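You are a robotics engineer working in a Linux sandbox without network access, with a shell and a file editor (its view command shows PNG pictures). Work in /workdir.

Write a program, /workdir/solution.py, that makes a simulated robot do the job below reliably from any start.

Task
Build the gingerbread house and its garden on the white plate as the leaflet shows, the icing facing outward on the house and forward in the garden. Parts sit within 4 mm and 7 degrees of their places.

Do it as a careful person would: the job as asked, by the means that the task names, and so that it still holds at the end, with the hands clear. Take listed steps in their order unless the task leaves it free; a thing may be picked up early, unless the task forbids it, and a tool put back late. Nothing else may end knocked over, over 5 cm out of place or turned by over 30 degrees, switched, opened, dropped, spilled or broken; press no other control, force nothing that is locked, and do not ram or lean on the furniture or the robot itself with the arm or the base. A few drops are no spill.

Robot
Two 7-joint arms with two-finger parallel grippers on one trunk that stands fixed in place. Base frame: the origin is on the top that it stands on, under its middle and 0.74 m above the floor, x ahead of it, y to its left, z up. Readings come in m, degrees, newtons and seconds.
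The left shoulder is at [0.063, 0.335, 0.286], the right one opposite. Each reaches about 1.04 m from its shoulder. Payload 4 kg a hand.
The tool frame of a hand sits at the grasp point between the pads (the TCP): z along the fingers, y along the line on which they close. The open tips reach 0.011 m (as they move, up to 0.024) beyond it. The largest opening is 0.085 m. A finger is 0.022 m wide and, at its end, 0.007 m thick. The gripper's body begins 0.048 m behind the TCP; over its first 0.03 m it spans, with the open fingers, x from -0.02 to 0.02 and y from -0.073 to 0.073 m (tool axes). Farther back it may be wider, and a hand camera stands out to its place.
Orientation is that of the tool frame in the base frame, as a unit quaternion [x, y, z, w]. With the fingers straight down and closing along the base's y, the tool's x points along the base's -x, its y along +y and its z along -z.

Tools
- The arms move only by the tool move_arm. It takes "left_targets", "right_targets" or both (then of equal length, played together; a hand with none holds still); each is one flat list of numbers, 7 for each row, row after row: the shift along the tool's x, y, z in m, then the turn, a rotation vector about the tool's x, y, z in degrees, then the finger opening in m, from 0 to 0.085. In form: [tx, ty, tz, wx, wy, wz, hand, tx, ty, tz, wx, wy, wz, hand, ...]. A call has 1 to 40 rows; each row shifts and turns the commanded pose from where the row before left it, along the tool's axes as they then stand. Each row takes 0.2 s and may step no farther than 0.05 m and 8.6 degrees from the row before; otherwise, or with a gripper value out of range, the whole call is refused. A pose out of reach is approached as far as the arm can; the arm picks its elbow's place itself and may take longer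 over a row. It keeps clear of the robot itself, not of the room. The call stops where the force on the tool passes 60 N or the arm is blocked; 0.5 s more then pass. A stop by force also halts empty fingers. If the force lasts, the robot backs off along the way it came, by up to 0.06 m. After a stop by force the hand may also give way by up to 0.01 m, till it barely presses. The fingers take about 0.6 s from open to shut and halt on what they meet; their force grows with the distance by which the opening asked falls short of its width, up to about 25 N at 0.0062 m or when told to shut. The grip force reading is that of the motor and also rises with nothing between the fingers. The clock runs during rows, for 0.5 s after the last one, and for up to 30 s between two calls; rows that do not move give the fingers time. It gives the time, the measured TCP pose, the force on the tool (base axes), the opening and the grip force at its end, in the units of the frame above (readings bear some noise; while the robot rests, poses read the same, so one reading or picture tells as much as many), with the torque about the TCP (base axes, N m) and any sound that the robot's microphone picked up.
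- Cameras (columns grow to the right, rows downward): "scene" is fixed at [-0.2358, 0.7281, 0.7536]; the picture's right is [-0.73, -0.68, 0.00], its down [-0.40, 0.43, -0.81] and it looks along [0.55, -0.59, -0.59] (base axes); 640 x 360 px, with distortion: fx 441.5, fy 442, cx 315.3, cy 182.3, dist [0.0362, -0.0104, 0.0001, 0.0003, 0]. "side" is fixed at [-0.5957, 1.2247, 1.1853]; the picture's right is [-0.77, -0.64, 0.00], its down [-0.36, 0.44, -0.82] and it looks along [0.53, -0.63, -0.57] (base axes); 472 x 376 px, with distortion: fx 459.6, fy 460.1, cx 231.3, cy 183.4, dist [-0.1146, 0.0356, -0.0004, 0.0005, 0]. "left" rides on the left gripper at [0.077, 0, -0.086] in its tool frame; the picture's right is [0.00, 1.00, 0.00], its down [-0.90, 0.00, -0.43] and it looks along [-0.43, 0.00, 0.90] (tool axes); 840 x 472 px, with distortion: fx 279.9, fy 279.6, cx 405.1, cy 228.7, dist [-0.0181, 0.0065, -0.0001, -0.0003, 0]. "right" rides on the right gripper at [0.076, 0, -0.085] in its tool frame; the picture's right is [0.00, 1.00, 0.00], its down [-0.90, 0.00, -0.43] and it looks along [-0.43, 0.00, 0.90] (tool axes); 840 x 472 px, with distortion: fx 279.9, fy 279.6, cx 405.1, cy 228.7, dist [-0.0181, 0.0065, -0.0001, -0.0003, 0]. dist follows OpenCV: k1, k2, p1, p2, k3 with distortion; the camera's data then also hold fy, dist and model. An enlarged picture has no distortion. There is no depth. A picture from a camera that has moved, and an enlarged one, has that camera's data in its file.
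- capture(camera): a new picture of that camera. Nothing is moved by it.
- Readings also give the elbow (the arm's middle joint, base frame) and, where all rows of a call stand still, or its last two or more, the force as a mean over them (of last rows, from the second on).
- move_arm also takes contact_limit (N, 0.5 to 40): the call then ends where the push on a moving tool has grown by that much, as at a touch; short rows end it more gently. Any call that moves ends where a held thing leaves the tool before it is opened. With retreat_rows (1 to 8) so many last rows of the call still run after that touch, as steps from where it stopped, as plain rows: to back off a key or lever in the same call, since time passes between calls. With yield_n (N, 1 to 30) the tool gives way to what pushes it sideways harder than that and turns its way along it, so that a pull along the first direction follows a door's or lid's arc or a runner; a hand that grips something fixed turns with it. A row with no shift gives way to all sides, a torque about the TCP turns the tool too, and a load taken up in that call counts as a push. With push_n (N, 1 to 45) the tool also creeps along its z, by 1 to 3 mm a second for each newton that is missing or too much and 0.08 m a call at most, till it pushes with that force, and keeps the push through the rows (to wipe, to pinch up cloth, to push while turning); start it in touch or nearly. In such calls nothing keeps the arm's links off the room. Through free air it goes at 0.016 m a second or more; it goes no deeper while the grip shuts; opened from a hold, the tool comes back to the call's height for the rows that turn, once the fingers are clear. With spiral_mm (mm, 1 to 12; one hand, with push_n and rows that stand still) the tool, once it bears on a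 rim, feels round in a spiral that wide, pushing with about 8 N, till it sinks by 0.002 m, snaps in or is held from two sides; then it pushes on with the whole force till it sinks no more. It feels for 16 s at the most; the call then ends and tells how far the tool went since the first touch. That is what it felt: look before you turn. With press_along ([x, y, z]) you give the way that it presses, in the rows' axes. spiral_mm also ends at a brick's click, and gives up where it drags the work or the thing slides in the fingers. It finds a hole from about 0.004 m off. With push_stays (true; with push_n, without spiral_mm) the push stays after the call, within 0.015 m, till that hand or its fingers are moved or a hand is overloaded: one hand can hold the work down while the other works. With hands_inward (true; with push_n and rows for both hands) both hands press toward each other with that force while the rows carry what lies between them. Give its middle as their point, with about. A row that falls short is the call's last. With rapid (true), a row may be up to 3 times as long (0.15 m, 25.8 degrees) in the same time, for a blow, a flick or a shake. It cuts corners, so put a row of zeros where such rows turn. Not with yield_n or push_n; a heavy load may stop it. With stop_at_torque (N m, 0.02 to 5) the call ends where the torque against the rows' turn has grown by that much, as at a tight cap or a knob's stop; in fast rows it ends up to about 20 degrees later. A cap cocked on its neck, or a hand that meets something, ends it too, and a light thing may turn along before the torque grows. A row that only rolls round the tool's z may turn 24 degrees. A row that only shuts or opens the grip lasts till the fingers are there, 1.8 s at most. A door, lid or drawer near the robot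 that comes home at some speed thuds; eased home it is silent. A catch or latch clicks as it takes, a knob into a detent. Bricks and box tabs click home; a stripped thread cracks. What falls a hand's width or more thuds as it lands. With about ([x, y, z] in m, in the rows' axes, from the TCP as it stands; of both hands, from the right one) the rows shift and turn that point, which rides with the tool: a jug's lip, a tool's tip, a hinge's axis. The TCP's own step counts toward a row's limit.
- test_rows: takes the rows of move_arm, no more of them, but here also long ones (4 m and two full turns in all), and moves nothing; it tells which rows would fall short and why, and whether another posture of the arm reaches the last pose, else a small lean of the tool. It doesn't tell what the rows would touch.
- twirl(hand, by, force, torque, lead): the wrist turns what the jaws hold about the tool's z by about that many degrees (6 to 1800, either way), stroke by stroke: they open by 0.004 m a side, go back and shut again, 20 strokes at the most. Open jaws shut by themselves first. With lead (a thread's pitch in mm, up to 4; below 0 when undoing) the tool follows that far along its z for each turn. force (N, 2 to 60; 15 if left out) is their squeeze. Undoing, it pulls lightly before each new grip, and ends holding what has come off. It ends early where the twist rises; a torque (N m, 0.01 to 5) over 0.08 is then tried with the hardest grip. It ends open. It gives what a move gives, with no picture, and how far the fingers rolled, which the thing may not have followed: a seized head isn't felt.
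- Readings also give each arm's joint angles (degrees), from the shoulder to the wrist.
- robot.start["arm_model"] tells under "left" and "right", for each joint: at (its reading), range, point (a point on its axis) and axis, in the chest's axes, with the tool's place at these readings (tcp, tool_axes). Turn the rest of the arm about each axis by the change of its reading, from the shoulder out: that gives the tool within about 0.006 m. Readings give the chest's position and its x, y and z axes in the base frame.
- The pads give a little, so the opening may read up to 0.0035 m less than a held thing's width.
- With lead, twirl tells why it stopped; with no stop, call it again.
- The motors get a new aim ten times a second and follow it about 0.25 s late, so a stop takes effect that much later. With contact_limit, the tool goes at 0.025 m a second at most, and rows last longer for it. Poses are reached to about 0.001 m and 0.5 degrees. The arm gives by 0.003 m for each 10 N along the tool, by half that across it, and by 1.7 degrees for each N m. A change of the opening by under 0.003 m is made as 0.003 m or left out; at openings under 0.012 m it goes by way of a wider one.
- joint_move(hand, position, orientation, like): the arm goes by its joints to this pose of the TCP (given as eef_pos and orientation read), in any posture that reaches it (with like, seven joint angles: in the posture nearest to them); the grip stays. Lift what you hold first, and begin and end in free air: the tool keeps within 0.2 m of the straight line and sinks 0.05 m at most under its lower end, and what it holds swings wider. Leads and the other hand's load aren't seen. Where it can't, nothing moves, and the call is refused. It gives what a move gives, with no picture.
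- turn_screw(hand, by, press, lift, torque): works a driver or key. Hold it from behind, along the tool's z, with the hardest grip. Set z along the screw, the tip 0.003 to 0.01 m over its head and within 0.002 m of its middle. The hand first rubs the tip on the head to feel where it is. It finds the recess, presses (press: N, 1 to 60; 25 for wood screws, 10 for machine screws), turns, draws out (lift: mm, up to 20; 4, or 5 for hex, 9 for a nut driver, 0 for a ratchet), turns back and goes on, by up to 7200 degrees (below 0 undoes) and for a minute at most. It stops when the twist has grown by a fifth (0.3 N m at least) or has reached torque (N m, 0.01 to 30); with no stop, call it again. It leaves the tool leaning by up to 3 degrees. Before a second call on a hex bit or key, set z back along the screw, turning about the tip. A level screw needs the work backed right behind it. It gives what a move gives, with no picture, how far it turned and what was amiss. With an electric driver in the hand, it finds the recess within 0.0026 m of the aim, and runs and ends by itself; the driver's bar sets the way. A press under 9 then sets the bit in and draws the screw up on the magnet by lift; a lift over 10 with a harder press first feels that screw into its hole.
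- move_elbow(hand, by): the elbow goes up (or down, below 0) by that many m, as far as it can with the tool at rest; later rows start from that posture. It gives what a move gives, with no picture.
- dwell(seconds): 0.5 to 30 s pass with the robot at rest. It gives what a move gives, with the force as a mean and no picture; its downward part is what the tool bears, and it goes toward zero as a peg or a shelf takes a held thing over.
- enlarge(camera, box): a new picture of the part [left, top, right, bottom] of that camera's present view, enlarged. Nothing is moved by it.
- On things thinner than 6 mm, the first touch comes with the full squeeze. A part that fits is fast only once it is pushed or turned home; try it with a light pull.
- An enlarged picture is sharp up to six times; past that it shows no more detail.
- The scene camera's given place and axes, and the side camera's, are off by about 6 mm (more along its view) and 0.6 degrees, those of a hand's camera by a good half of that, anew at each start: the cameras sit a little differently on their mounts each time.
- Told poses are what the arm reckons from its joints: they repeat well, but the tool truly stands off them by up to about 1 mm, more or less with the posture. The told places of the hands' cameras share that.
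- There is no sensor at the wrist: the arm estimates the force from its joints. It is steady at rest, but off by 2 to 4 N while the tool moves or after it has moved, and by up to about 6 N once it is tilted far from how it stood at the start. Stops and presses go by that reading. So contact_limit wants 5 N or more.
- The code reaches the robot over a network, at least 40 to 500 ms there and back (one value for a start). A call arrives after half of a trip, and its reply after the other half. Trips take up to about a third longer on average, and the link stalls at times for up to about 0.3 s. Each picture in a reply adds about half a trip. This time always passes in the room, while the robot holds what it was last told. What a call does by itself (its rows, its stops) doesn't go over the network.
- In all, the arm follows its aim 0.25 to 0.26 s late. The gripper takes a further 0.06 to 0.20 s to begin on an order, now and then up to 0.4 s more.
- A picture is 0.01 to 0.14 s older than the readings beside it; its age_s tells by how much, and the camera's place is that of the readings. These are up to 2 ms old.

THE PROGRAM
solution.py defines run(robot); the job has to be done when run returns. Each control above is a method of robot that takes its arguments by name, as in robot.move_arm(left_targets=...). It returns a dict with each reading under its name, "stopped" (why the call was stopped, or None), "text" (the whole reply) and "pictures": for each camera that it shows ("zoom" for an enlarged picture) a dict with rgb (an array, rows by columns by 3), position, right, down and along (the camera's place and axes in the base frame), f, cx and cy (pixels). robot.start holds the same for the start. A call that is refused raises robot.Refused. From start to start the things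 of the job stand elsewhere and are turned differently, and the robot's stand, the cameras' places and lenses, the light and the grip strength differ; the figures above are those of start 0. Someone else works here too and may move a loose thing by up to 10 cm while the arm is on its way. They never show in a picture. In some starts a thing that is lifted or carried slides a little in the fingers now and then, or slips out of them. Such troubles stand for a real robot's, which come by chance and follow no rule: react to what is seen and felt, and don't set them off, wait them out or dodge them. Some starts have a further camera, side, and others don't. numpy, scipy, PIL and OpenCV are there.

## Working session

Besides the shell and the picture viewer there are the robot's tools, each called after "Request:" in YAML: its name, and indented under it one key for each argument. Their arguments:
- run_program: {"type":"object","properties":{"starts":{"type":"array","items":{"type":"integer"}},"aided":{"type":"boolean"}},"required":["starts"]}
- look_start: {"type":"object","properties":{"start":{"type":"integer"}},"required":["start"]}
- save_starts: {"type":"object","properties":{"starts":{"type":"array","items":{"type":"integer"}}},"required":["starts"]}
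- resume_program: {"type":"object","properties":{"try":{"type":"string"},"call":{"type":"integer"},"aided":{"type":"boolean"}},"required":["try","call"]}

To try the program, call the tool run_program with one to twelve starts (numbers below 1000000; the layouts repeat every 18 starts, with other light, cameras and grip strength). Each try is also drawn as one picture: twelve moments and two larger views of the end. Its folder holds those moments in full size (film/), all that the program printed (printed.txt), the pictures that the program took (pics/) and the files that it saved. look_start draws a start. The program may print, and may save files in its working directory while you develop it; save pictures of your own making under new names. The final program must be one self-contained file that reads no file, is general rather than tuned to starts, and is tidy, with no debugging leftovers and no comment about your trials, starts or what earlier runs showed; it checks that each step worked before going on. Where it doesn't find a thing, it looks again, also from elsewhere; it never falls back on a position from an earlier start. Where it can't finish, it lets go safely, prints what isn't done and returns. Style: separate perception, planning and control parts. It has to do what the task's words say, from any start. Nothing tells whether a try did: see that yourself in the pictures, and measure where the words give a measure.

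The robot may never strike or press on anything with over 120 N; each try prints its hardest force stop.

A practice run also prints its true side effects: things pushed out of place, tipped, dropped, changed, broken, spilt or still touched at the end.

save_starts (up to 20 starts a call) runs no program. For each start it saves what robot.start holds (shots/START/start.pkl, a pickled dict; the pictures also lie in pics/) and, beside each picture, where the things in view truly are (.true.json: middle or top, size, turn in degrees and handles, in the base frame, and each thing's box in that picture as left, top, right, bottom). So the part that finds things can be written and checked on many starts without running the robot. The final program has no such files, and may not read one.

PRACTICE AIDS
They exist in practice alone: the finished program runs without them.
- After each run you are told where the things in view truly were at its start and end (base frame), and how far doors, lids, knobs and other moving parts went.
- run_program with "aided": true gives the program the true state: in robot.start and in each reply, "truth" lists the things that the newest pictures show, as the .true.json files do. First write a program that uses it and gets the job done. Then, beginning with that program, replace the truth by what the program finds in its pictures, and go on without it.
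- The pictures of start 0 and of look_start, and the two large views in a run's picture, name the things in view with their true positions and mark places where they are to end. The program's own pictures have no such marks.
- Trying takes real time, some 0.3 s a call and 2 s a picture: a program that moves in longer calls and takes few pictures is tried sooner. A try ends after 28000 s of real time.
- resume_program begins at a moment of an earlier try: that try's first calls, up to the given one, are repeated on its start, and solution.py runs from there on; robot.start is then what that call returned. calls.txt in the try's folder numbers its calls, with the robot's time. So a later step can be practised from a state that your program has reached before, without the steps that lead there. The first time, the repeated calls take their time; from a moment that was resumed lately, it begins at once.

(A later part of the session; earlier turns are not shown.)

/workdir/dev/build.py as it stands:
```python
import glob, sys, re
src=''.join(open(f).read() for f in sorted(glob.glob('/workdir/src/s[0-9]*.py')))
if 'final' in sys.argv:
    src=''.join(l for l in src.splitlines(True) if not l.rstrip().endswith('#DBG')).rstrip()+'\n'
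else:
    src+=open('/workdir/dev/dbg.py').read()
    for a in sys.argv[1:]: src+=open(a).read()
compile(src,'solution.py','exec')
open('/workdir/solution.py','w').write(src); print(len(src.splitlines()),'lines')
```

```bash
cd /workdir && awk 'length>120' solution.py | wc -l && cp -r src src_027 && (cd dev && timeout 550 python3 dry.py 0 12 13 2>&1 | tail -20); python3 dev/build.py
```

```text
0
0 wiL1.2 (26,38) siR4.5 (33,28) siR9.5 (33,38) doL0.3 (33,48) roR3.9 (40,28) roL4.9 (33,28) caL3.4 (26,28) trL1.1 (26,38) trR2.0 (26,38) yeL1.1 (33,28) staging 15.0 [8.32 8.37 8.88 8.92] reR7.2 reR8.3 (33,28) feL2.7 (33,48) feR4.0 (33,48) giR7.2 (33,28) END [] | sim 1043 calls 494 pics 195 cpu 57
12 wiL1.3 (33,58) siR1.9 (26,38) siR3.6 (26,38) doL0.2 (33,48) roR3.9 (33,58) roR4.3 (26,38) caR2.2 (26,28) trR0.4 (40,38) trR1.2 (33,38) yeL1.4 (33,28) staging 17.5 [8.4  8.41 8.47 8.81] reR4.2 reR8.4 (40,38) feL2.7 (33,28) feL3.3 (33,48) giR0.7 (26,38) END [] | sim 1055 calls 488 pics 195 cpu 57
13 wiL1.0 (26,38) siR4.4 (33,48) siR6.9 (26,38) doL0.7 (26,38) roR3.9 (26,28) roR4.7 (33,38) caR3.5 (26,28) trR1.9 (26,38) trR2.9 (33,28) yeL1.7 (33,28) staging 13.4 [10.04 10.33 10.54 10.67] reR5.0 reL10.0 (33,38) feL3.1 (26,38) feL3.7 (26,38) giR0.9 (33,48) END [] | sim 1069 calls 492 pics 195 cpu 57
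2140 lines
```

Request:
run_program:
  starts: [97,98,99,100,101,102,103,104,105,106,107,108]

```text
start 97: the program ran to its end; ended at 1576 s after 910 calls; force stops 0; side effects: none; picture: runs/027_start97/film.png
truly, at the start (base frame, m): building plate middle [0.264, -0.049, 0.008], turned -91.0 degrees; door gable middle [0.318, 0.334, 0.063], turned -90.0 degrees; window gable middle [0.393, 0.334, 0.063], turned -90.0 degrees; side wall biscuit middle [0.249, 0.334, 0.037], turned -90.0 degrees; side wall biscuit middle [0.184, 0.334, 0.037], turned -90.0 degrees; biscuit tree middle [0.38, -0.26, 0.043], turned -92.0 degrees; biscuit tree middle [0.377, -0.345, 0.043], turned -92.0 degrees; gingerbread man middle [0.375, -0.43, 0.04], turned -92.0 degrees; biscuit fence middle [0.201, -0.26, 0.026], turned -92.0 degrees; biscuit fence middle [0.286, -0.262, 0.026], turned -92.0 degrees; roof biscuit middle [0.361, 0.199, 0.016], turned -90.0 degrees; roof biscuit middle [0.217, 0.199, 0.016], turned -90.0 degrees; candy stick middle [0.241, -0.436, 0.021], turned -92.0 degrees; red lollipop middle [0.34, -0.295, 0.014], turned 62.0 degrees; yellow lollipop middle [0.208, -0.36, 0.042], turned -92.0 degrees; yellow t-shirt middle [0.539, -0.02, 0.04], its own corners (two of the hem, then the upper outer ends) [[0.458, -0.015, 0.007], [0.534, 0.003, 0.006], [0.555, -0.118, 0.006], [0.478, 0.053, 0.008]], the middle of its top edge [0.631, -0.073, 0.007], 17% lying open
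truly, at the end (base frame, m): building plate middle [0.264, -0.049, 0.008], turned -91.0 degrees; door gable middle [0.244, -0.048, 0.063], turned -91.0 degrees; window gable middle [0.34, -0.05, 0.063], turned 89.0 degrees; side wall biscuit middle [0.291, -0.096, 0.037], turned -1.0 degrees; side wall biscuit middle [0.293, -0.003, 0.037], turned 179.0 degrees; biscuit tree middle [0.315, 0.046, 0.043], turned -91.0 degrees; biscuit tree middle [0.31, -0.146, 0.043], turned -91.0 degrees; gingerbread man middle [0.184, -0.048, 0.04], turned -90.0 degrees; biscuit fence middle [0.187, 0.026, 0.026], turned -91.0 degrees; biscuit fence middle [0.185, -0.121, 0.026], turned -91.0 degrees; roof biscuit middle [0.292, -0.011, 0.099], turned -91.0 degrees; roof biscuit middle [0.292, -0.087, 0.099], turned -91.0 degrees; candy stick middle [0.292, -0.049, 0.126], turned 89.0 degrees; red lollipop middle [0.246, 0.05, 0.042], turned -20.0 degrees; yellow lollipop middle [0.24, -0.148, 0.042], turned 122.0 degrees; leaflet middle [0.54, 0.36, 0.133], turned -90.0 degrees
Setback: the roof is not where it was
Setback: the fingers did not get hold of the red lollipop
The house and its garden are built.

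start 98: the program ran to its end; ended at 1318 s after 754 calls; force stops 0; side effects: none; picture: runs/027_start98/film.png
truly, at the start (base frame, m): building plate middle [0.228, -0.002, 0.008], turned 103.0 degrees; door gable middle [0.368, 0.384, 0.063], turned -90.0 degrees; window gable middle [0.443, 0.384, 0.063], turned -90.0 degrees; side wall biscuit middle [0.299, 0.384, 0.037], turned -90.0 degrees; side wall biscuit middle [0.234, 0.384, 0.037], turned -90.0 degrees; biscuit tree middle [0.385, -0.233, 0.043], turned -88.0 degrees; biscuit tree middle [0.388, -0.318, 0.043], turned -88.0 degrees; gingerbread man middle [0.391, -0.403, 0.04], turned -88.0 degrees; biscuit fence middle [0.206, -0.245, 0.026], turned -88.0 degrees; biscuit fence middle [0.291, -0.242, 0.026], turned -88.0 degrees; roof biscuit middle [0.411, 0.249, 0.016], turned -90.0 degrees; roof biscuit middle [0.267, 0.249, 0.016], turned -90.0 degrees; candy stick middle [0.258, -0.418, 0.021], turned -88.0 degrees; red lollipop middle [0.318, -0.336, 0.014], turned 180.0 degrees; yellow lollipop middle [0.22, -0.345, 0.042], turned -88.0 degrees; blue biscuit tray middle [0.294, -0.322, 0.01], turned -88.0 degrees
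truly, at the end (base frame, m): building plate middle [0.228, -0.002, 0.008], turned 103.0 degrees; door gable middle [0.248, 0.003, 0.063], turned 103.0 degrees; window gable middle [0.154, -0.019, 0.063], turned -77.0 degrees; side wall biscuit middle [0.19, 0.037, 0.037], turned -167.0 degrees; side wall biscuit middle [0.211, -0.054, 0.037], turned 13.0 degrees; biscuit tree middle [0.202, -0.106, 0.043], turned 103.0 degrees; biscuit tree middle [0.159, 0.081, 0.043], turned 103.0 degrees; gingerbread man middle [0.305, 0.016, 0.04], turned 104.0 degrees; biscuit fence middle [0.321, -0.056, 0.026], turned 103.0 degrees; biscuit fence middle [0.288, 0.087, 0.026], turned 103.0 degrees; roof biscuit middle [0.209, -0.045, 0.099], turned 103.0 degrees; roof biscuit middle [0.192, 0.029, 0.099], turned -77.0 degrees; candy stick middle [0.201, -0.008, 0.126], turned -77.0 degrees; red lollipop middle [0.27, -0.093, 0.042], turned -51.0 degrees; yellow lollipop middle [0.225, 0.098, 0.042], turned -119.0 degrees; leaflet middle [0.59, 0.41, 0.133], turned -90.0 degrees
Setback: the roof is not where it was
The house and its garden are built.

start 99: the program ran to its end; ended at 2167 s after 961 calls; force stops 0; side effects: gb tree0 broken; picture: runs/027_start99/film.png
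truly, at the start (base frame, m): building plate middle [0.275, 0.008, 0.008], turned -82.0 degrees; door gable middle [0.368, 0.384, 0.063], turned -90.0 degrees; window gable middle [0.443, 0.384, 0.063], turned -90.0 degrees; side wall biscuit middle [0.299, 0.384, 0.037], turned -90.0 degrees; side wall biscuit middle [0.234, 0.384, 0.037], turned -90.0 degrees; biscuit tree middle [0.403, -0.212, 0.043], turned -91.0 degrees; biscuit tree middle [0.401, -0.297, 0.043], turned -91.0 degrees; gingerbread man middle [0.4, -0.382, 0.04], turned -91.0 degrees; biscuit fence middle [0.224, -0.214, 0.026], turned -91.0 degrees; biscuit fence middle [0.309, -0.215, 0.026], turned -91.0 degrees; roof biscuit middle [0.411, 0.249, 0.016], turned -90.0 degrees; roof biscuit middle [0.267, 0.249, 0.016], turned -90.0 degrees; candy stick middle [0.266, -0.39, 0.021], turned -91.0 degrees; red lollipop middle [0.369, -0.26, 0.014], turned -77.0 degrees; yellow lollipop middle [0.232, -0.314, 0.042], turned -91.0 degrees; yellow t-shirt middle [0.589, 0.03, 0.04], its own corners (two of the hem, then the upper outer ends) [[0.508, 0.035, 0.007], [0.584, 0.053, 0.006], [0.605, -0.068, 0.006], [0.528, 0.103, 0.008]], the middle of its top edge [0.681, -0.023, 0.007], 17% lying open
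truly, at the end (base frame, m): building plate middle [0.275, 0.008, 0.008], turned -82.0 degrees; door gable middle [0.255, 0.005, 0.063], turned -82.0 degrees; window gable middle [0.35, 0.018, 0.063], turned 98.0 degrees; side wall biscuit middle [0.309, -0.035, 0.037], turned 8.0 degrees; side wall biscuit middle [0.296, 0.058, 0.037], turned -172.0 degrees; biscuit tree middle [9.296, -8.702, -60.702], turned -89.0 degrees; biscuit tree middle [0.309, 0.11, 0.043], turned -82.0 degrees; gingerbread man middle [0.4, -0.382, 0.04], turned -91.0 degrees; biscuit fence middle [0.224, -0.213, 0.026], turned -91.0 degrees; biscuit fence middle [0.309, -0.215, 0.026], turned -91.0 degrees; roof biscuit middle [0.297, 0.049, 0.099], turned -82.0 degrees; roof biscuit middle [0.308, -0.026, 0.099], turned 98.0 degrees; candy stick middle [0.302, 0.012, 0.126], turned -82.0 degrees; red lollipop middle [0.367, -0.247, 0.014], turned 28.0 degrees; yellow lollipop middle [0.232, -0.313, 0.042], turned -91.0 degrees; leaflet middle [0.59, 0.41, 0.133], turned -90.0 degrees
Setback: the fingers did not get hold of the tree
Setback: no tree was found
Setback: no tree was found
Setback: no tree was found
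Setback: no tree was found
Not done: tree, yellow lollipop, red lollipop, fence, fence, gingerbread man

start 100: the program ran to its end; ended at 1339 s after 784 calls; force stops 0; side effects: none; picture: runs/027_start100/film.png
truly, at the start (base frame, m): building plate middle [0.23, -0.028, 0.008], turned 91.0 degrees; door gable middle [0.318, 0.334, 0.063], turned -90.0 degrees; window gable middle [0.393, 0.334, 0.063], turned -90.0 degrees; side wall biscuit middle [0.249, 0.334, 0.037], turned -90.0 degrees; side wall biscuit middle [0.184, 0.334, 0.037], turned -90.0 degrees; biscuit tree middle [0.383, -0.281, 0.043], turned -94.0 degrees; biscuit tree middle [0.377, -0.365, 0.043], turned -94.0 degrees; gingerbread man middle [0.372, -0.45, 0.04], turned -94.0 degrees; biscuit fence middle [0.204, -0.274, 0.026], turned -94.0 degrees; biscuit fence middle [0.289, -0.28, 0.026], turned -94.0 degrees; roof biscuit middle [0.361, 0.199, 0.016], turned -90.0 degrees; roof biscuit middle [0.217, 0.199, 0.016], turned -90.0 degrees; candy stick middle [0.238, -0.452, 0.021], turned -94.0 degrees; red lollipop middle [0.253, -0.3, 0.014], turned -148.0 degrees; yellow lollipop middle [0.208, -0.375, 0.042], turned -94.0 degrees; yellow t-shirt middle [0.539, -0.02, 0.04], its own corners (two of the hem, then the upper outer ends) [[0.458, -0.015, 0.007], [0.534, 0.003, 0.006], [0.555, -0.118, 0.006], [0.478, 0.053, 0.008]], the middle of its top edge [0.631, -0.073, 0.007], 17% lying open
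truly, at the end (base frame, m): building plate middle [0.23, -0.028, 0.008], turned 91.0 degrees; door gable middle [0.249, -0.028, 0.063], turned 91.0 degrees; window gable middle [0.154, -0.029, 0.063], turned -89.0 degrees; side wall biscuit middle [0.201, 0.017, 0.037], turned -179.0 degrees; side wall biscuit middle [0.203, -0.075, 0.037], turned 1.0 degrees; biscuit tree middle [0.183, -0.125, 0.043], turned 91.0 degrees; biscuit tree middle [0.179, 0.067, 0.043], turned 91.0 degrees; gingerbread man middle [0.309, -0.027, 0.04], turned 92.0 degrees; biscuit fence middle [0.309, -0.1, 0.026], turned 91.0 degrees; biscuit fence middle [0.306, 0.046, 0.026], turned 91.0 degrees; roof biscuit middle [0.202, -0.067, 0.099], turned 91.0 degrees; roof biscuit middle [0.201, 0.01, 0.099], turned -89.0 degrees; candy stick middle [0.202, -0.029, 0.126], turned -89.0 degrees; red lollipop middle [0.253, -0.128, 0.042], turned 110.0 degrees; yellow lollipop middle [0.247, 0.073, 0.042], turned -83.0 degrees; leaflet middle [0.547, 0.356, 0.133], turned -90.0 degrees
The house and its garden are built.

start 101: the program ran to its end; ended at 1376 s after 800 calls; force stops 0; side effects: none; picture: runs/027_start101/film.png
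truly, at the start (base frame, m): building plate middle [0.211, -0.05, 0.008], turned 102.0 degrees; door gable middle [0.318, 0.334, 0.063], turned -90.0 degrees; window gable middle [0.393, 0.334, 0.063], turned -90.0 degrees; side wall biscuit middle [0.249, 0.334, 0.037], turned -90.0 degrees; side wall biscuit middle [0.184, 0.334, 0.037], turned -90.0 degrees; biscuit tree middle [0.381, -0.274, 0.043], turned -90.0 degrees; biscuit tree middle [0.38, -0.359, 0.043], turned -90.0 degrees; gingerbread man middle [0.38, -0.444, 0.04], turned -90.0 degrees; biscuit fence middle [0.202, -0.278, 0.026], turned -90.0 degrees; biscuit fence middle [0.287, -0.278, 0.026], turned -90.0 degrees; roof biscuit middle [0.361, 0.199, 0.016], turned -90.0 degrees; roof biscuit middle [0.217, 0.199, 0.016], turned -90.0 degrees; candy stick middle [0.246, -0.453, 0.021], turned -90.0 degrees; red lollipop middle [0.341, -0.355, 0.014], turned 138.0 degrees; yellow lollipop middle [0.211, -0.378, 0.042], turned -90.0 degrees; yellow t-shirt middle [0.539, -0.02, 0.04], its own corners (two of the hem, then the upper outer ends) [[0.458, -0.015, 0.007], [0.534, 0.003, 0.006], [0.555, -0.118, 0.006], [0.478, 0.053, 0.008]], the middle of its top edge [0.631, -0.073, 0.007], 17% lying open
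truly, at the end (base frame, m): building plate middle [0.211, -0.05, 0.008], turned 102.0 degrees; door gable middle [0.23, -0.045, 0.063], turned 102.0 degrees; window gable middle [0.137, -0.066, 0.063], turned -78.0 degrees; side wall biscuit middle [0.174, -0.01, 0.037], turned -167.0 degrees; side wall biscuit middle [0.194, -0.101, 0.037], turned 12.0 degrees; biscuit tree middle [0.184, -0.154, 0.043], turned 102.0 degrees; biscuit tree middle [0.143, 0.033, 0.043], turned 102.0 degrees; gingerbread man middle [0.289, -0.033, 0.04], turned 103.0 degrees; biscuit fence middle [0.303, -0.105, 0.026], turned 102.0 degrees; biscuit fence middle [0.272, 0.037, 0.026], turned 102.0 degrees; roof biscuit middle [0.192, -0.093, 0.099], turned 102.0 degrees; roof biscuit middle [0.175, -0.018, 0.099], turned -78.0 degrees; candy stick middle [0.185, -0.055, 0.126], turned -78.0 degrees; red lollipop middle [0.252, -0.141, 0.042], turned -83.0 degrees; yellow lollipop middle [0.21, 0.05, 0.042], turned -110.0 degrees; leaflet middle [0.54, 0.36, 0.133], turned -90.0 degrees
The house and its garden are built.

start 102: the program ran to its end; ended at 1278 s after 774 calls; force stops 0; side effects: none; picture: runs/027_start102/film.png
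truly, at the start (base frame, m): building plate middle [0.324, -0.04, 0.008], turned -98.0 degrees; door gable middle [0.368, 0.334, 0.063], turned -90.0 degrees; window gable middle [0.443, 0.334, 0.063], turned -90.0 degrees; side wall biscuit middle [0.299, 0.334, 0.037], turned -90.0 degrees; side wall biscuit middle [0.234, 0.334, 0.037], turned -90.0 degrees; biscuit tree middle [0.41, -0.264, 0.043], turned -87.0 degrees; biscuit tree middle [0.414, -0.349, 0.043], turned -87.0 degrees; gingerbread man middle [0.418, -0.434, 0.04], turned -87.0 degrees; biscuit fence middle [0.232, -0.277, 0.026], turned -87.0 degrees; biscuit fence middle [0.316, -0.273, 0.026], turned -87.0 degrees; roof biscuit middle [0.411, 0.199, 0.016], turned -90.0 degrees; roof biscuit middle [0.267, 0.199, 0.016], turned -90.0 degrees; candy stick middle [0.285, -0.45, 0.021], turned -87.0 degrees; red lollipop middle [0.368, -0.377, 0.014], turned 72.0 degrees; yellow lollipop middle [0.246, -0.376, 0.042], turned -87.0 degrees; yellow t-shirt middle [0.589, -0.02, 0.04], its own corners (two of the hem, then the upper outer ends) [[0.508, -0.015, 0.007], [0.584, 0.003, 0.006], [0.605, -0.118, 0.006], [0.528, 0.053, 0.008]], the middle of its top edge [0.681, -0.073, 0.007], 17% lying open
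truly, at the end (base frame, m): building plate middle [0.324, -0.04, 0.008], turned -98.0 degrees; door gable middle [0.305, -0.037, 0.063], turned -99.0 degrees; window gable middle [0.399, -0.051, 0.063], turned 82.0 degrees; side wall biscuit middle [0.359, 0.002, 0.037], turned 172.0 degrees; side wall biscuit middle [0.345, -0.09, 0.037], turned -8.0 degrees; biscuit tree middle [0.387, 0.048, 0.043], turned -99.0 degrees; biscuit tree middle [0.359, -0.142, 0.043], turned -98.0 degrees; gingerbread man middle [0.246, -0.028, 0.04], turned -98.0 degrees; biscuit fence middle [0.237, -0.1, 0.026], turned -98.0 degrees; biscuit fence middle [0.258, 0.044, 0.026], turned -98.0 degrees; roof biscuit middle [0.347, -0.081, 0.099], turned 82.0 degrees; roof biscuit middle [0.358, -0.006, 0.099], turned -98.0 degrees; candy stick middle [0.353, -0.044, 0.126], turned -98.0 degrees; red lollipop middle [0.318, 0.062, 0.042], turned 13.0 degrees; yellow lollipop middle [0.292, -0.131, 0.042], turned 111.0 degrees
The house and its garden are built.

start 103: the program ran to its end; ended at 1610 s after 773 calls; force stops 0; side effects: none; picture: runs/027_start103/film.png
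truly, at the start (base frame, m): building plate middle [0.271, -0.059, 0.008], turned 2.0 degrees; door gable middle [0.318, 0.334, 0.063], turned -90.0 degrees; window gable middle [0.393, 0.334, 0.063], turned -90.0 degrees; side wall biscuit middle [0.249, 0.334, 0.037], turned -90.0 degrees; side wall biscuit middle [0.184, 0.334, 0.037], turned -90.0 degrees; biscuit tree middle [0.382, -0.277, 0.043], turned -95.0 degrees; biscuit tree middle [0.374, -0.361, 0.043], turned -95.0 degrees; gingerbread man middle [0.367, -0.446, 0.04], turned -95.0 degrees; biscuit fence middle [0.204, -0.266, 0.026], turned -95.0 degrees; biscuit fence middle [0.288, -0.273, 0.026], turned -95.0 degrees; roof biscuit middle [0.361, 0.199, 0.016], turned -90.0 degrees; roof biscuit middle [0.217, 0.199, 0.016], turned -90.0 degrees; candy stick middle [0.233, -0.444, 0.021], turned -95.0 degrees; red lollipop middle [0.315, -0.345, 0.013], turned -119.0 degrees; yellow lollipop middle [0.205, -0.366, 0.042], turned -95.0 degrees; yellow t-shirt middle [0.539, -0.02, 0.04], its own corners (two of the hem, then the upper outer ends) [[0.458, -0.015, 0.007], [0.534, 0.003, 0.006], [0.555, -0.118, 0.006], [0.478, 0.053, 0.008]], the middle of its top edge [0.631, -0.073, 0.007], 17% lying open
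truly, at the end (base frame, m): building plate middle [0.271, -0.058, 0.008], turned 2.0 degrees; door gable middle [0.271, -0.078, 0.063], turned 2.0 degrees; window gable middle [0.268, 0.017, 0.063], turned -178.0 degrees; side wall biscuit middle [0.316, -0.029, 0.037], turned 92.0 degrees; side wall biscuit middle [0.223, -0.032, 0.037], turned -88.0 degrees; biscuit tree middle [0.364, -0.006, 0.043], turned 2.0 degrees; biscuit tree middle [0.173, -0.013, 0.043], turned 2.0 degrees; gingerbread man middle [0.273, -0.138, 0.04], turned 2.0 degrees; biscuit fence middle [0.2, -0.139, 0.026], turned 2.0 degrees; biscuit fence middle [0.347, -0.134, 0.026], turned 2.0 degrees; roof biscuit middle [0.308, -0.029, 0.099], turned -178.0 degrees; roof biscuit middle [0.232, -0.032, 0.099], turned 2.0 degrees; candy stick middle [0.27, -0.031, 0.126], turned 2.0 degrees; red lollipop middle [0.173, -0.084, 0.042], turned 134.0 degrees; yellow lollipop middle [0.37, -0.075, 0.042], turned -135.0 degrees; leaflet middle [0.552, 0.358, 0.133], turned -91.0 degrees
The house and its garden are built.

start 104: the program ran to its end; ended at 1574 s after 795 calls; force stops 0; side effects: none; picture: runs/027_start104/film.png
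truly, at the start (base frame, m): building plate middle [0.249, -0.051, 0.008], turned -90.0 degrees; door gable middle [0.368, 0.334, 0.063], turned -90.0 degrees; window gable middle [0.443, 0.334, 0.063], turned -90.0 degrees; side wall biscuit middle [0.299, 0.334, 0.037], turned -90.0 degrees; side wall biscuit middle [0.234, 0.334, 0.037], turned -90.0 degrees; biscuit tree middle [0.385, -0.26, 0.043], turned -90.0 degrees; biscuit tree middle [0.385, -0.345, 0.043], turned -90.0 degrees; gingerbread man middle [0.386, -0.43, 0.04], turned -90.0 degrees; biscuit fence middle [0.206, -0.266, 0.026], turned -90.0 degrees; biscuit fence middle [0.291, -0.265, 0.026], turned -90.0 degrees; roof biscuit middle [0.411, 0.199, 0.016], turned -90.0 degrees; roof biscuit middle [0.267, 0.199, 0.016], turned -90.0 degrees; candy stick middle [0.252, -0.44, 0.021], turned -90.0 degrees; red lollipop middle [0.351, -0.316, 0.013], turned -136.0 degrees; yellow lollipop middle [0.217, -0.366, 0.042], turned -90.0 degrees; yellow t-shirt middle [0.589, -0.02, 0.04], its own corners (two of the hem, then the upper outer ends) [[0.508, -0.015, 0.007], [0.584, 0.003, 0.006], [0.605, -0.118, 0.006], [0.528, 0.053, 0.008]], the middle of its top edge [0.681, -0.073, 0.007], 17% lying open
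truly, at the end (base frame, m): building plate middle [0.249, -0.051, 0.008], turned -90.0 degrees; door gable middle [0.229, -0.052, 0.063], turned -90.0 degrees; window gable middle [0.325, -0.052, 0.063], turned 90.0 degrees; side wall biscuit middle [0.277, -0.005, 0.037], turned -180.0 degrees; side wall biscuit middle [0.277, -0.098, 0.037], turned 0.0 degrees; biscuit tree middle [0.298, -0.147, 0.043], turned -90.0 degrees; biscuit tree middle [0.298, 0.045, 0.043], turned -90.0 degrees; gingerbread man middle [0.17, -0.052, 0.04], turned -90.0 degrees; biscuit fence middle [0.171, -0.125, 0.026], turned -90.0 degrees; biscuit fence middle [0.171, 0.022, 0.026], turned -90.0 degrees; roof biscuit middle [0.277, -0.09, 0.099], turned 90.0 degrees; roof biscuit middle [0.277, -0.014, 0.099], turned -90.0 degrees; candy stick middle [0.277, -0.052, 0.126], turned -90.0 degrees; red lollipop middle [0.229, 0.049, 0.042], turned 49.0 degrees; yellow lollipop middle [0.227, -0.152, 0.042], turned 145.0 degrees; leaflet middle [0.59, 0.36, 0.133], turned -90.0 degrees
The house and its garden are built.

start 105: the program ran to its end; ended at 1312 s after 756 calls; force stops 0; side effects: none; picture: runs/027_start105/film.png
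truly, at the start (base frame, m): building plate middle [0.278, -0.076, 0.008], turned 12.0 degrees; door gable middle [0.368, 0.284, 0.063], turned -90.0 degrees; window gable middle [0.443, 0.284, 0.063], turned -90.0 degrees; side wall biscuit middle [0.299, 0.284, 0.037], turned -90.0 degrees; side wall biscuit middle [0.234, 0.284, 0.037], turned -90.0 degrees; biscuit tree middle [0.428, -0.313, 0.043], turned -88.0 degrees; biscuit tree middle [0.431, -0.398, 0.043], turned -88.0 degrees; gingerbread man middle [0.433, -0.483, 0.04], turned -88.0 degrees; biscuit fence middle [0.249, -0.324, 0.026], turned -88.0 degrees; biscuit fence middle [0.334, -0.321, 0.026], turned -88.0 degrees; roof biscuit middle [0.411, 0.149, 0.016], turned -90.0 degrees; roof biscuit middle [0.267, 0.149, 0.016], turned -90.0 degrees; candy stick middle [0.3, -0.498, 0.021], turned -88.0 degrees; red lollipop middle [0.388, -0.429, 0.014], turned 60.0 degrees; yellow lollipop middle [0.263, -0.424, 0.042], turned -88.0 degrees; blue biscuit tray middle [0.337, -0.401, 0.01], turned -88.0 degrees
truly, at the end (base frame, m): building plate middle [0.278, -0.076, 0.008], turned 12.0 degrees; door gable middle [0.282, -0.095, 0.063], turned 12.0 degrees; window gable middle [0.263, -0.001, 0.063], turned -168.0 degrees; side wall biscuit middle [0.227, -0.058, 0.037], turned -78.0 degrees; side wall biscuit middle [0.318, -0.039, 0.037], turned 102.0 degrees; biscuit tree middle [0.174, -0.048, 0.043], turned 12.0 degrees; biscuit tree middle [0.363, -0.008, 0.043], turned 12.0 degrees; gingerbread man middle [0.294, -0.153, 0.04], turned 11.0 degrees; biscuit fence middle [0.223, -0.167, 0.026], turned 12.0 degrees; biscuit fence middle [0.366, -0.137, 0.026], turned 12.0 degrees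; roof biscuit middle [0.235, -0.056, 0.099], turned 12.0 degrees; roof biscuit middle [0.31, -0.04, 0.099], turned -168.0 degrees; candy stick middle [0.273, -0.049, 0.126], turned 12.0 degrees; red lollipop middle [0.186, -0.116, 0.042], turned 15.0 degrees; yellow lollipop middle [0.378, -0.075, 0.042], turned -101.0 degrees; blue biscuit tray middle [0.336, -0.402, 0.01], turned -88.0 degrees
The house and its garden are built.

start 106: the program ran to its end; ended at 1263 s after 828 calls; force stops 0; side effects: none; picture: runs/027_start106/film.png
truly, at the start (base frame, m): building plate middle [0.266, 0.011, 0.008], turned -68.0 degrees; door gable middle [0.368, 0.384, 0.063], turned -90.0 degrees; window gable middle [0.443, 0.384, 0.063], turned -90.0 degrees; side wall biscuit middle [0.299, 0.384, 0.037], turned -90.0 degrees; side wall biscuit middle [0.234, 0.384, 0.037], turned -90.0 degrees; biscuit tree middle [0.399, -0.239, 0.043], turned -96.0 degrees; biscuit tree middle [0.391, -0.323, 0.043], turned -96.0 degrees; gingerbread man middle [0.382, -0.408, 0.04], turned -96.0 degrees; biscuit fence middle [0.221, -0.225, 0.026], turned -96.0 degrees; biscuit fence middle [0.306, -0.234, 0.026], turned -96.0 degrees; roof biscuit middle [0.411, 0.249, 0.016], turned -90.0 degrees; roof biscuit middle [0.267, 0.249, 0.016], turned -90.0 degrees; candy stick middle [0.248, -0.404, 0.021], turned -96.0 degrees; red lollipop middle [0.278, -0.371, 0.014], turned -91.0 degrees; yellow lollipop middle [0.221, -0.326, 0.042], turned -96.0 degrees; yellow t-shirt middle [0.589, 0.03, 0.04], its own corners (two of the hem, then the upper outer ends) [[0.508, 0.035, 0.007], [0.584, 0.053, 0.006], [0.605, -0.068, 0.006], [0.528, 0.103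, 0.008]], the middle of its top edge [0.681, -0.023, 0.007], 17% lying open
truly, at the end (base frame, m): building plate middle [0.266, 0.011, 0.008], turned -68.0 degrees; door gable middle [0.247, 0.004, 0.063], turned -68.0 degrees; window gable middle [0.336, 0.04, 0.063], turned 112.0 degrees; side wall biscuit middle [0.309, -0.021, 0.037], turned 22.0 degrees; side wall biscuit middle [0.275, 0.065, 0.037], turned -158.0 degrees; biscuit tree middle [0.275, 0.119, 0.043], turned -68.0 degrees; biscuit tree middle [0.347, -0.06, 0.043], turned -68.0 degrees; gingerbread man middle [0.192, -0.018, 0.04], turned -68.0 degrees; biscuit fence middle [0.221, -0.085, 0.026], turned -68.0 degrees; biscuit fence middle [0.166, 0.05, 0.026], turned -68.0 degrees; roof biscuit middle [0.306, -0.013, 0.099], turned 112.0 degrees; roof biscuit middle [0.277, 0.057, 0.099], turned -68.0 degrees; candy stick middle [0.292, 0.022, 0.126], turned -68.0 degrees; red lollipop middle [0.208, 0.094, 0.042], turned 147.0 degrees; yellow lollipop middle [0.283, -0.087, 0.042], turned -117.0 degrees; leaflet middle [0.601, 0.411, 0.133], turned -91.0 degrees
The house and its garden are built.

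start 107: the program ran to its end; ended at 1292 s after 818 calls; force stops 0; side effects: none; picture: runs/027_start107/film.png
truly, at the start (base frame, m): building plate middle [0.268, 0.017, 0.008], turned -23.0 degrees; door gable middle [0.368, 0.384, 0.063], turned -90.0 degrees; window gable middle [0.443, 0.384, 0.063], turned -90.0 degrees; side wall biscuit middle [0.299, 0.384, 0.037], turned -90.0 degrees; side wall biscuit middle [0.234, 0.384, 0.037], turned -90.0 degrees; biscuit tree middle [0.421, -0.221, 0.043], turned -93.0 degrees; biscuit tree middle [0.417, -0.306, 0.043], turned -93.0 degrees; gingerbread man middle [0.413, -0.391, 0.04], turned -93.0 degrees; biscuit fence middle [0.243, -0.218, 0.026], turned -93.0 degrees; biscuit fence middle [0.328, -0.222, 0.026], turned -93.0 degrees; roof biscuit middle [0.411, 0.249, 0.016], turned -90.0 degrees; roof biscuit middle [0.267, 0.249, 0.016], turned -90.0 degrees; candy stick middle [0.279, -0.395, 0.021], turned -93.0 degrees; red lollipop middle [0.3, -0.329, 0.014], turned -40.0 degrees; yellow lollipop middle [0.248, -0.318, 0.042], turned -93.0 degrees; yellow t-shirt middle [0.589, 0.03, 0.04], its own corners (two of the hem, then the upper outer ends) [[0.508, 0.035, 0.007], [0.584, 0.053, 0.006], [0.605, -0.068, 0.006], [0.528, 0.103, 0.008]], the middle of its top edge [0.681, -0.023, 0.007], 17% lying open
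truly, at the end (base frame, m): building plate middle [0.268, 0.017, 0.008], turned -23.0 degrees; door gable middle [0.26, -0.001, 0.063], turned -24.0 degrees; window gable middle [0.298, 0.086, 0.063], turned 157.0 degrees; side wall biscuit middle [0.322, 0.024, 0.037], turned 67.0 degrees; side wall biscuit middle [0.237, 0.061, 0.037], turned -113.0 degrees; biscuit tree middle [0.199, 0.1, 0.043], turned -23.0 degrees; biscuit tree middle [0.376, 0.023, 0.043], turned -24.0 degrees; gingerbread man middle [0.237, -0.056, 0.04], turned -23.0 degrees; biscuit fence middle [0.304, -0.084, 0.026], turned -23.0 degrees; biscuit fence middle [0.17, -0.026, 0.026], turned -23.0 degrees; roof biscuit middle [0.314, 0.028, 0.099], turned 156.0 degrees; roof biscuit middle [0.244, 0.058, 0.099], turned -24.0 degrees; candy stick middle [0.279, 0.042, 0.126], turned -24.0 degrees; red lollipop middle [0.17, 0.038, 0.042], turned -12.0 degrees; yellow lollipop middle [0.35, -0.04, 0.042], turned -23.0 degrees; leaflet middle [0.59, 0.41, 0.133], turned -90.0 degrees
Setback: the roof is not where it was
Setback: the roof is not where it was
The house and its garden are built.

start 108: the program ran to its end; ended at 1310 s after 847 calls; force stops 0; side effects: none; picture: runs/027_start108/film.png
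truly, at the start (base frame, m): building plate middle [0.184, -0.012, 0.008], turned -90.0 degrees; door gable middle [0.318, 0.384, 0.063], turned -90.0 degrees; window gable middle [0.393, 0.384, 0.063], turned -90.0 degrees; side wall biscuit middle [0.249, 0.384, 0.037], turned -90.0 degrees; side wall biscuit middle [0.184, 0.384, 0.037], turned -90.0 degrees; biscuit tree middle [0.373, -0.221, 0.043], turned -90.0 degrees; biscuit tree middle [0.373, -0.306, 0.043], turned -90.0 degrees; gingerbread man middle [0.374, -0.391, 0.04], turned -90.0 degrees; biscuit fence middle [0.194, -0.227, 0.026], turned -90.0 degrees; biscuit fence middle [0.279, -0.227, 0.026], turned -90.0 degrees; roof biscuit middle [0.361, 0.249, 0.016], turned -90.0 degrees; roof biscuit middle [0.217, 0.249, 0.016], turned -90.0 degrees; candy stick middle [0.24, -0.402, 0.021], turned -90.0 degrees; red lollipop middle [0.336, -0.347, 0.014], turned 131.0 degrees; yellow lollipop middle [0.205, -0.327, 0.042], turned -90.0 degrees; yellow t-shirt middle [0.539, 0.03, 0.04], its own corners (two of the hem, then the upper outer ends) [[0.458, 0.035, 0.007], [0.534, 0.053, 0.006], [0.555, -0.068, 0.006], [0.478, 0.103, 0.008]], the middle of its top edge [0.631, -0.023, 0.007], 17% lying open
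truly, at the end (base frame, m): building plate middle [0.184, -0.012, 0.008], turned -90.0 degrees; door gable middle [0.165, -0.012, 0.063], turned -90.0 degrees; window gable middle [0.26, -0.013, 0.063], turned 90.0 degrees; side wall biscuit middle [0.213, 0.034, 0.037], turned 180.0 degrees; side wall biscuit middle [0.213, -0.059, 0.037], turned 0.0 degrees; biscuit tree middle [0.233, 0.084, 0.043], turned -90.0 degrees; biscuit tree middle [0.233, -0.108, 0.043], turned -90.0 degrees; gingerbread man middle [0.105, -0.011, 0.04], turned -90.0 degrees; biscuit fence middle [0.106, -0.085, 0.026], turned -90.0 degrees; biscuit fence middle [0.107, 0.062, 0.026], turned -90.0 degrees; roof biscuit middle [0.212, -0.051, 0.099], turned 90.0 degrees; roof biscuit middle [0.212, 0.026, 0.099], turned -90.0 degrees; candy stick middle [0.212, -0.012, 0.126], turned -90.0 degrees; red lollipop middle [0.165, 0.086, 0.042], turned 48.0 degrees; yellow lollipop middle [0.164, -0.11, 0.042], turned 157.0 degrees; leaflet middle [0.54, 0.41, 0.133], turned -90.0 degrees
The house and its garden are built.
```

```bash
cd /workdir; grep -n "TROUBLE\|==" runs/027_start99/log.txt | head -40; n=$(grep -n "TROUBLE" runs/027_start99/log.txt | head -1 | cut -d: -f1); sed -n "$((n-40)),$((n+10))p" runs/027_start99/log.txt
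```

```text
33:[ 151 c47] == window gable by left cost 1.2
92:[ 251 c101] == side wall by right cost 2.0
149:[ 357 c156] == side wall by left cost 3.8
193:[ 440 c200] == door gable by left cost 0.3
268:[ 538 c263] == roof by right cost 4.1
312:[ 621 c308] == roof by right cost 4.1
360:[ 704 c355] == candy stick by right cost 3.3
403:[ 777 c397] == tree by right cost 0.1
420:[ 817 c417] TROUBLE the fingers did not get hold of the tree
491:[1155 c549] == tree by right cost 0.2
535:[1237 c590] TROUBLE no tree was found
599:[1560 c718] TROUBLE no tree was found
659:[1860 c838] TROUBLE no tree was found
719:[2160 c958] TROUBLE no tree was found
[ 753 c381]    > k110_put
[ 753 c381]    part q 0.66 [(106, 144), (81, 140)] [ 0.19 -0.07  1.06  0.12 -0.39  0.06] from seat [-0.38  0.29 24.33  0.19 -0.23 -0.26]
[ 756 c384]    plate q 0.98 n 195 [-0.28  0.08  0.11 -0.01  0.02  0.05]
[ 756 c385]    plate q 0.95 n 19 [ 0.01 -0.04 -0.01  0.    0.    0.02]
[ 756 c385]    > k111_put
[ 756 c385]    > k112_put
[ 756 c385]    part q 0.69 [(114, 142), (83, 142)] [-0.15  0.33 -0.48  0.21 -0.09  0.14] from seat [ 0.43 -0.66 21.75  0.32 -0.33  0.41]
[ 761 c386]     h 9.0 lag -0.4 push 0.2 [ 0.48 -0.06 -0.44  0.08  0.03 -0.03] F [ 0.6 -1.4  1.9] g 10.7/3.3
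[ 762 c387]     h 6.4 lag 0.2 push -0.3 [ 0.48 -0.06  0.16  0.08  0.03 -0.03] F [ 1.  -1.6  1.6] g 10.7/3.3
[ 763 c388]     h 4.4 lag 0.1 push 1.3 [ 0.35 -0.24  0.06  0.08  0.03 -0.03] F [ 0.7 -1.5  3.2] g 10.7/3.3
[ 763 c389]    plate q 0.97 n 195 [ 0.27  0.2  -0.13  0.01  0.01 -0.04]
[ 763 c390]    plate q 1.00 n 34 [-0.48 -0.06 -0.18  0.01  0.01 -0.04]
[ 763 c390]    > k113_put
[ 763 c390]    > k114_put
[ 763 c390]    part q 0.79 [(124, 144), (99, 139)] [ 0.38 -0.31  0.57  0.28  0.26 -0.14] from seat [ 0.55 -0.25  5.15  0.35  0.3  -0.13]
[ 763 c390]   enter rise 0.6 far 1.2
[ 766 c391]     h 2.2 lag -0.0 push -0.2 [-0.63 -0.64 -0.02  0.07  0.05  0.01] F [ 0.6 -1.   3. ] g 10.7/3.4
[ 770 c394]    plate q 0.99 n 244 [-0.04 -0.28  0.06  0.01 -0.01  0.01]
[ 770 c395]    plate q 1.00 n 34 [-0.07 -0.04  0.   -0.    0.    0.02]
[ 770 c395]    > k115_put
[ 770 c395]    > k116_put
[ 770 c395]    part q 0.88 [(147, 158), (71, 89)] [-0.12  0.1   0.54  0.06 -0.03 -0.41] from seat [ 0.19  0.02  0.47  0.08 -0.01 -0.41]
[ 777 c397] STATE 7
[ 777 c397] == tree by right cost 0.1
[ 785 c401]    > k117_pick
[ 785 c401]   pick look q 0.79 n 135 [ 0.1  -0.28  0.   -0.    0.   -0.34]
[ 788 c403]    > k118_pick
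[ 788 c403]   pick look q 0.87 n 89 [-0.05 -0.54  0.01 -0.24 -0.03  1.81]
[ 792 c405]   at grasp [0.44 0.58 0.51 0.   0.07 0.26]
[ 794 c406]    grip 8.2 -> 9.2 0.1 N
[ 796 c407]    grip 8.2 -> 8.4 0.0 N
[ 798 c408]    grip 7.5 -> 10.5 17.9 N
[ 800 c409]    grip 7.5 -> 6.7 0.1 N
[ 802 c410]    grip 6.1 -> 6.1 0.0 N
[ 804 c411]    grip 6.1 -> 6.1 0.1 N
[ 806 c412]    grip 6.1 -> 6.3 0.1 N
[ 809 c413]    grip 6.1 -> 6.7 0.0 N
[ 811 c414]    grip 6.1 -> 5.7 0.0 N
[ 813 c415]    grip 6.1 -> 5.7 0.1 N
[ 815 c416]    grip 6.1 -> 5.3 0.0 N
[ 817 c417] TROUBLE the fingers did not get hold of the tree
[ 835 c426]    > k119_view
[ 835 c426] plate [276.06   6.05  16.  ] -81.88 1.0
[ 855 c433]    > k120_view
[ 859 c435]    > k121_view
[ 863 c437]    > k122_view
[ 863 c437]    again red lollipop q 0.32 [ 0.23 -2.38  1.62  1.8   0.   -0.27]
[ 863 c437]    again fence q 0.98 [ 0.14  0.09 -0.05  0.    0.01  0.2 ]
[ 863 c437]    again gingerbread man q 0.95 [-0.06  0.08 -0.01  0.02  0.02 -0.08]
[ 863 c437]    again fence q 0.96 [-0.03  0.17 -0.05 -0.02  0.02 -0.23]
[ 863 c437]    again yellow lollipop q 0.84 [ 0.35  0.07  0.04 -0.01 -0.02  0.27]
```

```bash
cd /workdir && for s in 97 98 107; do echo "== $s"; grep -n -B6 -A25 "TROUBLE" runs/027_start$s/log.txt | grep -v "^--" | grep "TROUBLE\|again\|found\|pick\|== \|grip" | cut -c1-170; done; cat dev/gripstats.py
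```

```text
== 97
232-[ 440 c240] == roof by right cost 4.1
233-[ 455 c246]    > k068_pick
234-[ 455 c246]   pick look q 0.99 n 210 [ 0.46  0.04 -0.75  0.05 -0.1   0.09]
235-[ 458 c248]    > k069_pick
236-[ 458 c248]   pick look q 0.01 n 189 [ 0.01  0.04 -0.    0.05 -0.01  0.08]
237:[ 458 c248] TROUBLE the roof is not where it was
243-[ 496 c267]    again fence q 0.96 [ 0.72 -0.44 -0.03 -0.01  0.01  0.09]
244-[ 496 c267]    again yellow lollipop q 0.91 [ 0.38  0.65  0.04 -0.02 -0.02  0.09]
245-[ 496 c267]    again red lollipop q 0.95 [-0.08 -1.   -0.24 -0.07  0.01  0.01]
246-[ 496 c267]    again fence q 0.96 [ 0.73 -0.6  -0.04 -0.02  0.01 -0.06]
247-[ 496 c267]    again gingerbread man q 0.86 [ 0.61 -0.45  0.    0.01  0.01  0.33]
248-[ 496 c267]    again tree q 0.80 [ 0.52 -0.57 -0.02  0.02 -0.    0.3 ]
249-[ 496 c267]    again tree q 0.74 [ 0.61 -0.58 -0.02  0.02  0.   -0.18]
250-[ 496 c267]    again candy stick q 0.71 [-0.73 -0.61  0.   -0.    0.01 -0.02]
254-[ 512 c275]    again roof q 0.99 [-0.13 -0.   -0.02  0.03  0.   -0.04]
255-[ 512 c275]    again roof q 0.35 [ 6.52  0.01 -4.01  0.01  2.45 -0.03]
256-[ 512 c275]    found roof [355.62 227.73  14.13] -2.33 q 0.98 True
257-[ 512 c275] == roof by right cost 3.9
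258-[ 529 c280]    > k077_pick
259-[ 529 c280]   pick look q 1.00 n 220 [-1.02  0.05  1.1  -0.1  -0.06 -0.  ]
260-[ 531 c282]    > k078_pick
261-[ 531 c282]   pick look q 1.00 n 196 [ 0.    0.14  0.11 -0.01  0.03 -0.06]
589-[1047 c599]    grip 5.5 -> 6.1 0.1 N
590-[1049 c600]    grip 5.5 -> 6.5 0.1 N
591-[1051 c601]    grip 5.5 -> 5.7 1.9 N
592-[1053 c602]    grip 5.5 -> 6.1 0.2 N
593-[1055 c603]    grip 5.5 -> 6.1 0.1 N
594-[1057 c604]    grip 5.5 -> 6.1 0.0 N
595:[1058 c605] TROUBLE the fingers did not get hold of the red lollipop
601-[1097 c625]    again fence q 0.96 [-0.21  0.33 -0.01 -0.02  0.    0.01]
602-[1097 c625]    again fence q 0.96 [-0.08  0.12 -0.04 -0.02  0.   -0.04]
603-[1097 c625]    again gingerbread man q 0.87 [-0.37  0.05  0.    0.02  0.02  0.44]
604-[1097 c625]    again red lollipop q 0.95 [-0.33 -0.76 -2.02 -0.28  0.01  0.04]
611-[1127 c641]    again fence q 0.94 [ 0.12  0.06 -0.   -0.03  0.01 -0.13]
612-[1127 c641]    again fence q 0.95 [ 0.04  0.2  -0.07 -0.03 -0.02  0.03]
613-[1127 c641]    again gingerbread man q 0.94 [ 0.47  0.43  0.02  0.02  0.02 -0.03]
614-[1127 c641]    again red lollipop q 0.93 [ 0.03 -0.04  0.53  0.08  0.03 -0.01]
617-[1127 c641] == red lollipop by right cost 10.6
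618-[1168 c645]    > k170_pick
619-[1168 c645]   pick look q 0.98 n 120 [ 0.2   0.7   1.4   0.06  0.   -0.01]
620-[1170 c647]    > k171_pick
== 98
289-[ 519 c295] == roof by right cost 4.7
290-[ 530 c300]    > k087_pick
291-[ 530 c300]   pick look q 1.00 n 193 [-0.46  0.05  0.63 -0.02  0.13 -0.05]
292-[ 533 c302]    > k088_pick
293-[ 533 c302]   pick look q 0.01 n 176 [-0.02  0.04  0.   -0.02 -0.   -0.04]
294:[ 533 c302] TROUBLE the roof is not where it was
300-[ 577 c322]    again red lollipop q 1.00 [-0.03 -0.06  0.42 -0.16 -0.02  0.02]
301-[ 577 c322]    again fence q 0.96 [-0.39  0.14 -0.06 -0.01  0.02  0.01]
302-[ 577 c322]    again fence q 0.98 [-0.36  0.05 -0.07 -0.02  0.02  0.03]
303-[ 577 c322]    again yellow lollipop q 0.93 [ 0.35  0.34  0.05  0.03 -0.04  0.46]
304-[ 577 c322]    again gingerbread man q 0.89 [-0.45 -0.02 -0.03  0.01  0.02 -0.11]
305-[ 577 c322]    again tree q 0.84 [-0.33 -0.09 -0.03  0.02  0.02 -0.44]
306-[ 577 c322]    again tree q 0.78 [-0.42  0.06 -0.    0.02  0.03  0.5 ]
307-[ 577 c322]    again candy stick q 0.71 [ 0.18  0.35 -0.01 -0.   -0.01  0.1 ]
311-[ 595 c331]    again roof q 0.08 [-0.54  0.    2.2   0.    0.25  0.  ]
312-[ 595 c331]    found roof [342.86 275.17  14.16] -0.46 q 0.69 True
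313-[ 595 c331] == roof by left cost 4.3
314-[ 606 c335]    > k096_pick
315-[ 606 c335]   pick look q 0.99 n 220 [ 0.52  0.05  0.95 -0.04  0.01  0.01]
316-[ 609 c337]    > k097_pick
317-[ 609 c337]   pick look q 0.99 n 194 [ 0.    0.18  0.13 -0.02 -0.01  0.02]
319-[ 614 c340]    grip 18.3 -> 18.5 0.2 N
== 107
278-[ 434 c269] == roof by right cost 4.0
279-[ 449 c275]    > k085_pick
280-[ 449 c275]   pick look q 1.00 n 220 [-0.79  0.02  0.55 -0.06  0.05  0.  ]
281-[ 451 c277]    > k086_pick
282-[ 451 c277]   pick look q 0.00 n 194 [ 0.    0.02  0.   -0.05 -0.    0.  ]
283:[ 451 c277] TROUBLE the roof is not where it was
289-[ 490 c297]    again fence q 0.97 [-0.04  0.04 -0.05 -0.01  0.01  0.02]
290-[ 490 c297]    again fence q 0.99 [-0.08 -0.09 -0.06  0.01  0.01  0.06]
291-[ 490 c297]    again red lollipop q 0.96 [-0.16 -0.08 -0.39 -0.04  0.    0.01]
292-[ 490 c297]    again gingerbread man q 0.94 [-0.18  0.2  -0.01  0.02  0.01  0.23]
293-[ 490 c297]    again yellow lollipop q 0.89 [ 0.2   0.28  0.04  0.02 -0.02  0.51]
294-[ 490 c297]    again tree q 0.82 [-0.27  0.14 -0.03  0.03  0.03  0.31]
295-[ 490 c297]    again tree q 0.82 [-0.35  0.01 -0.01  0.02  0.    0.09]
296-[ 490 c297]    again candy stick q 0.71 [-0.09 -0.28 -0.01  0.    0.01 -0.08]
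300-[ 505 c305]    again roof q 0.36 [-0.84 -0.    5.07  0.01  1.02 -0.  ]
301-[ 505 c305]    again roof q 0.99 [ 2.09  0.01  0.11  0.   -0.14 -0.02]
302-[ 505 c305]    found roof [266.62 278.46  14.19] -0.83 q 0.94 True
303-[ 505 c305] == roof by right cost 3.9
304-[ 523 c311]    > k094_pick
305-[ 523 c311]   pick look q 0.98 n 220 [-4.12  0.11  0.49 -0.05  0.22 -0.04]
306-[ 525 c313]    > k095_pick
307-[ 525 c313]   pick look q 0.77 n 197 [ 0.32  0.09  0.09 -0.31 -0.07 -0.01]
366-[ 579 c362] == roof by right cost 4.3
367-[ 588 c366]    > k112_pick
368-[ 588 c366]   pick look q 0.98 n 209 [-1.86  0.04 -0.27 -0.04  0.01 -0.09]
369-[ 591 c368]    > k113_pick
370-[ 591 c368]   pick look q 0.19 n 190 [-0.35 -0.04  0.    0.05  0.    0.08]
371:[ 591 c368] TROUBLE the roof is not where it was
377-[ 627 c386]    again fence q 0.99 [-0.26 -0.04 -0.05 -0.01  0.01 -0.04]
378-[ 627 c386]    again fence q 0.99 [-0.31  0.06 -0.06  0.01  0.02  0.01]
379-[ 627 c386]    again red lollipop q 0.97 [-0.12 -0.28 -0.12 -0.08  0.02  0.01]
380-[ 627 c386]    again gingerbread man q 0.95 [-0.31  0.   -0.01  0.02  0.02  0.01]
381-[ 627 c386]    again yellow lollipop q 0.88 [-0.01  0.08  0.04 -0.01 -0.    0.26]
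382-[ 627 c386]    again tree q 0.85 [-0.19  0.09 -0.02  0.02  0.02 -0.05]
383-[ 627 c386]    again tree q 0.86 [-0.18  0.06 -0.01  0.02  0.01 -0.09]
384-[ 627 c386]    again candy stick q 0.71 [-0.39 -0.25 -0.   -0.    0.01  0.07]
388-[ 641 c394]    again roof q 0.99 [ 1.27 -0.01 -0.57  0.04 -0.04  0.12]
389-[ 641 c394] == roof by right cost 4.7
390-[ 656 c399]    > k121_pick
391-[ 656 c399]   pick look q 1.00 n 207 [-3.05  0.07  0.51 -0.03  0.26  0.04]
392-[ 658 c401]    > k122_pick
393-[ 658 c401]   pick look q 0.58 n 184 [ 0.09  0.07 -0.02 -0.01 -0.02  0.1 ]
395-[ 662 c404]    grip 18.3 -> 18.3 0.1 N
396-[ 664 c405]    grip 17.4 -> 17.0 0.0 N
import glob,re,collections,numpy as np
H=collections.defaultdict(lambda:collections.defaultdict(list)); Q=collections.defaultdict(list); n=collections.Counter()
for f in sorted(glob.glob('../runs/01[78]_*/log.txt')+glob.glob('../runs/02[4-9]_*/log.txt')):
    name=None;kind=None
    for l in open(f):
        m=re.search(r'== (.*) by',l)
        if m: name=m.group(1); kind=None
        m=re.search(r'pick look q (\S+) n (\d+)',l)
        if m and int(m.group(2))>15: Q[name].append(float(m.group(1)))
        m=re.search(r'grip (\S+) -> (\S+) (\S+) N',l)
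        if m:
            a,g,F=map(float,m.groups())
            if kind is None:
                kind='stick' if 'lolli' in name and a<10 else 'ball' if 'lolli' in name else 'head' if 'man' in name and a>15 else name if name in('roof','candy stick') else 'face'; n[kind]+=1
            H[kind][a].append((g,F))
            if F>8: print(f,name,l.strip())
print(n)
for k in ('face','stick','roof','head','ball'):
    print(k)
    for a in sorted(H[k]):
        v=np.array(H[k][a])
        if v[:,1].max()>1: print('   asked %.1f n %3d  gap min %.1f  F med %.1f max %.1f'%(a,len(v),v[:,0].min(),np.median(v[:,1]),v[:,1].max()))
for k,v in Q.items(): print(k,len(v),np.sort(v)[:8],np.median(v))
```

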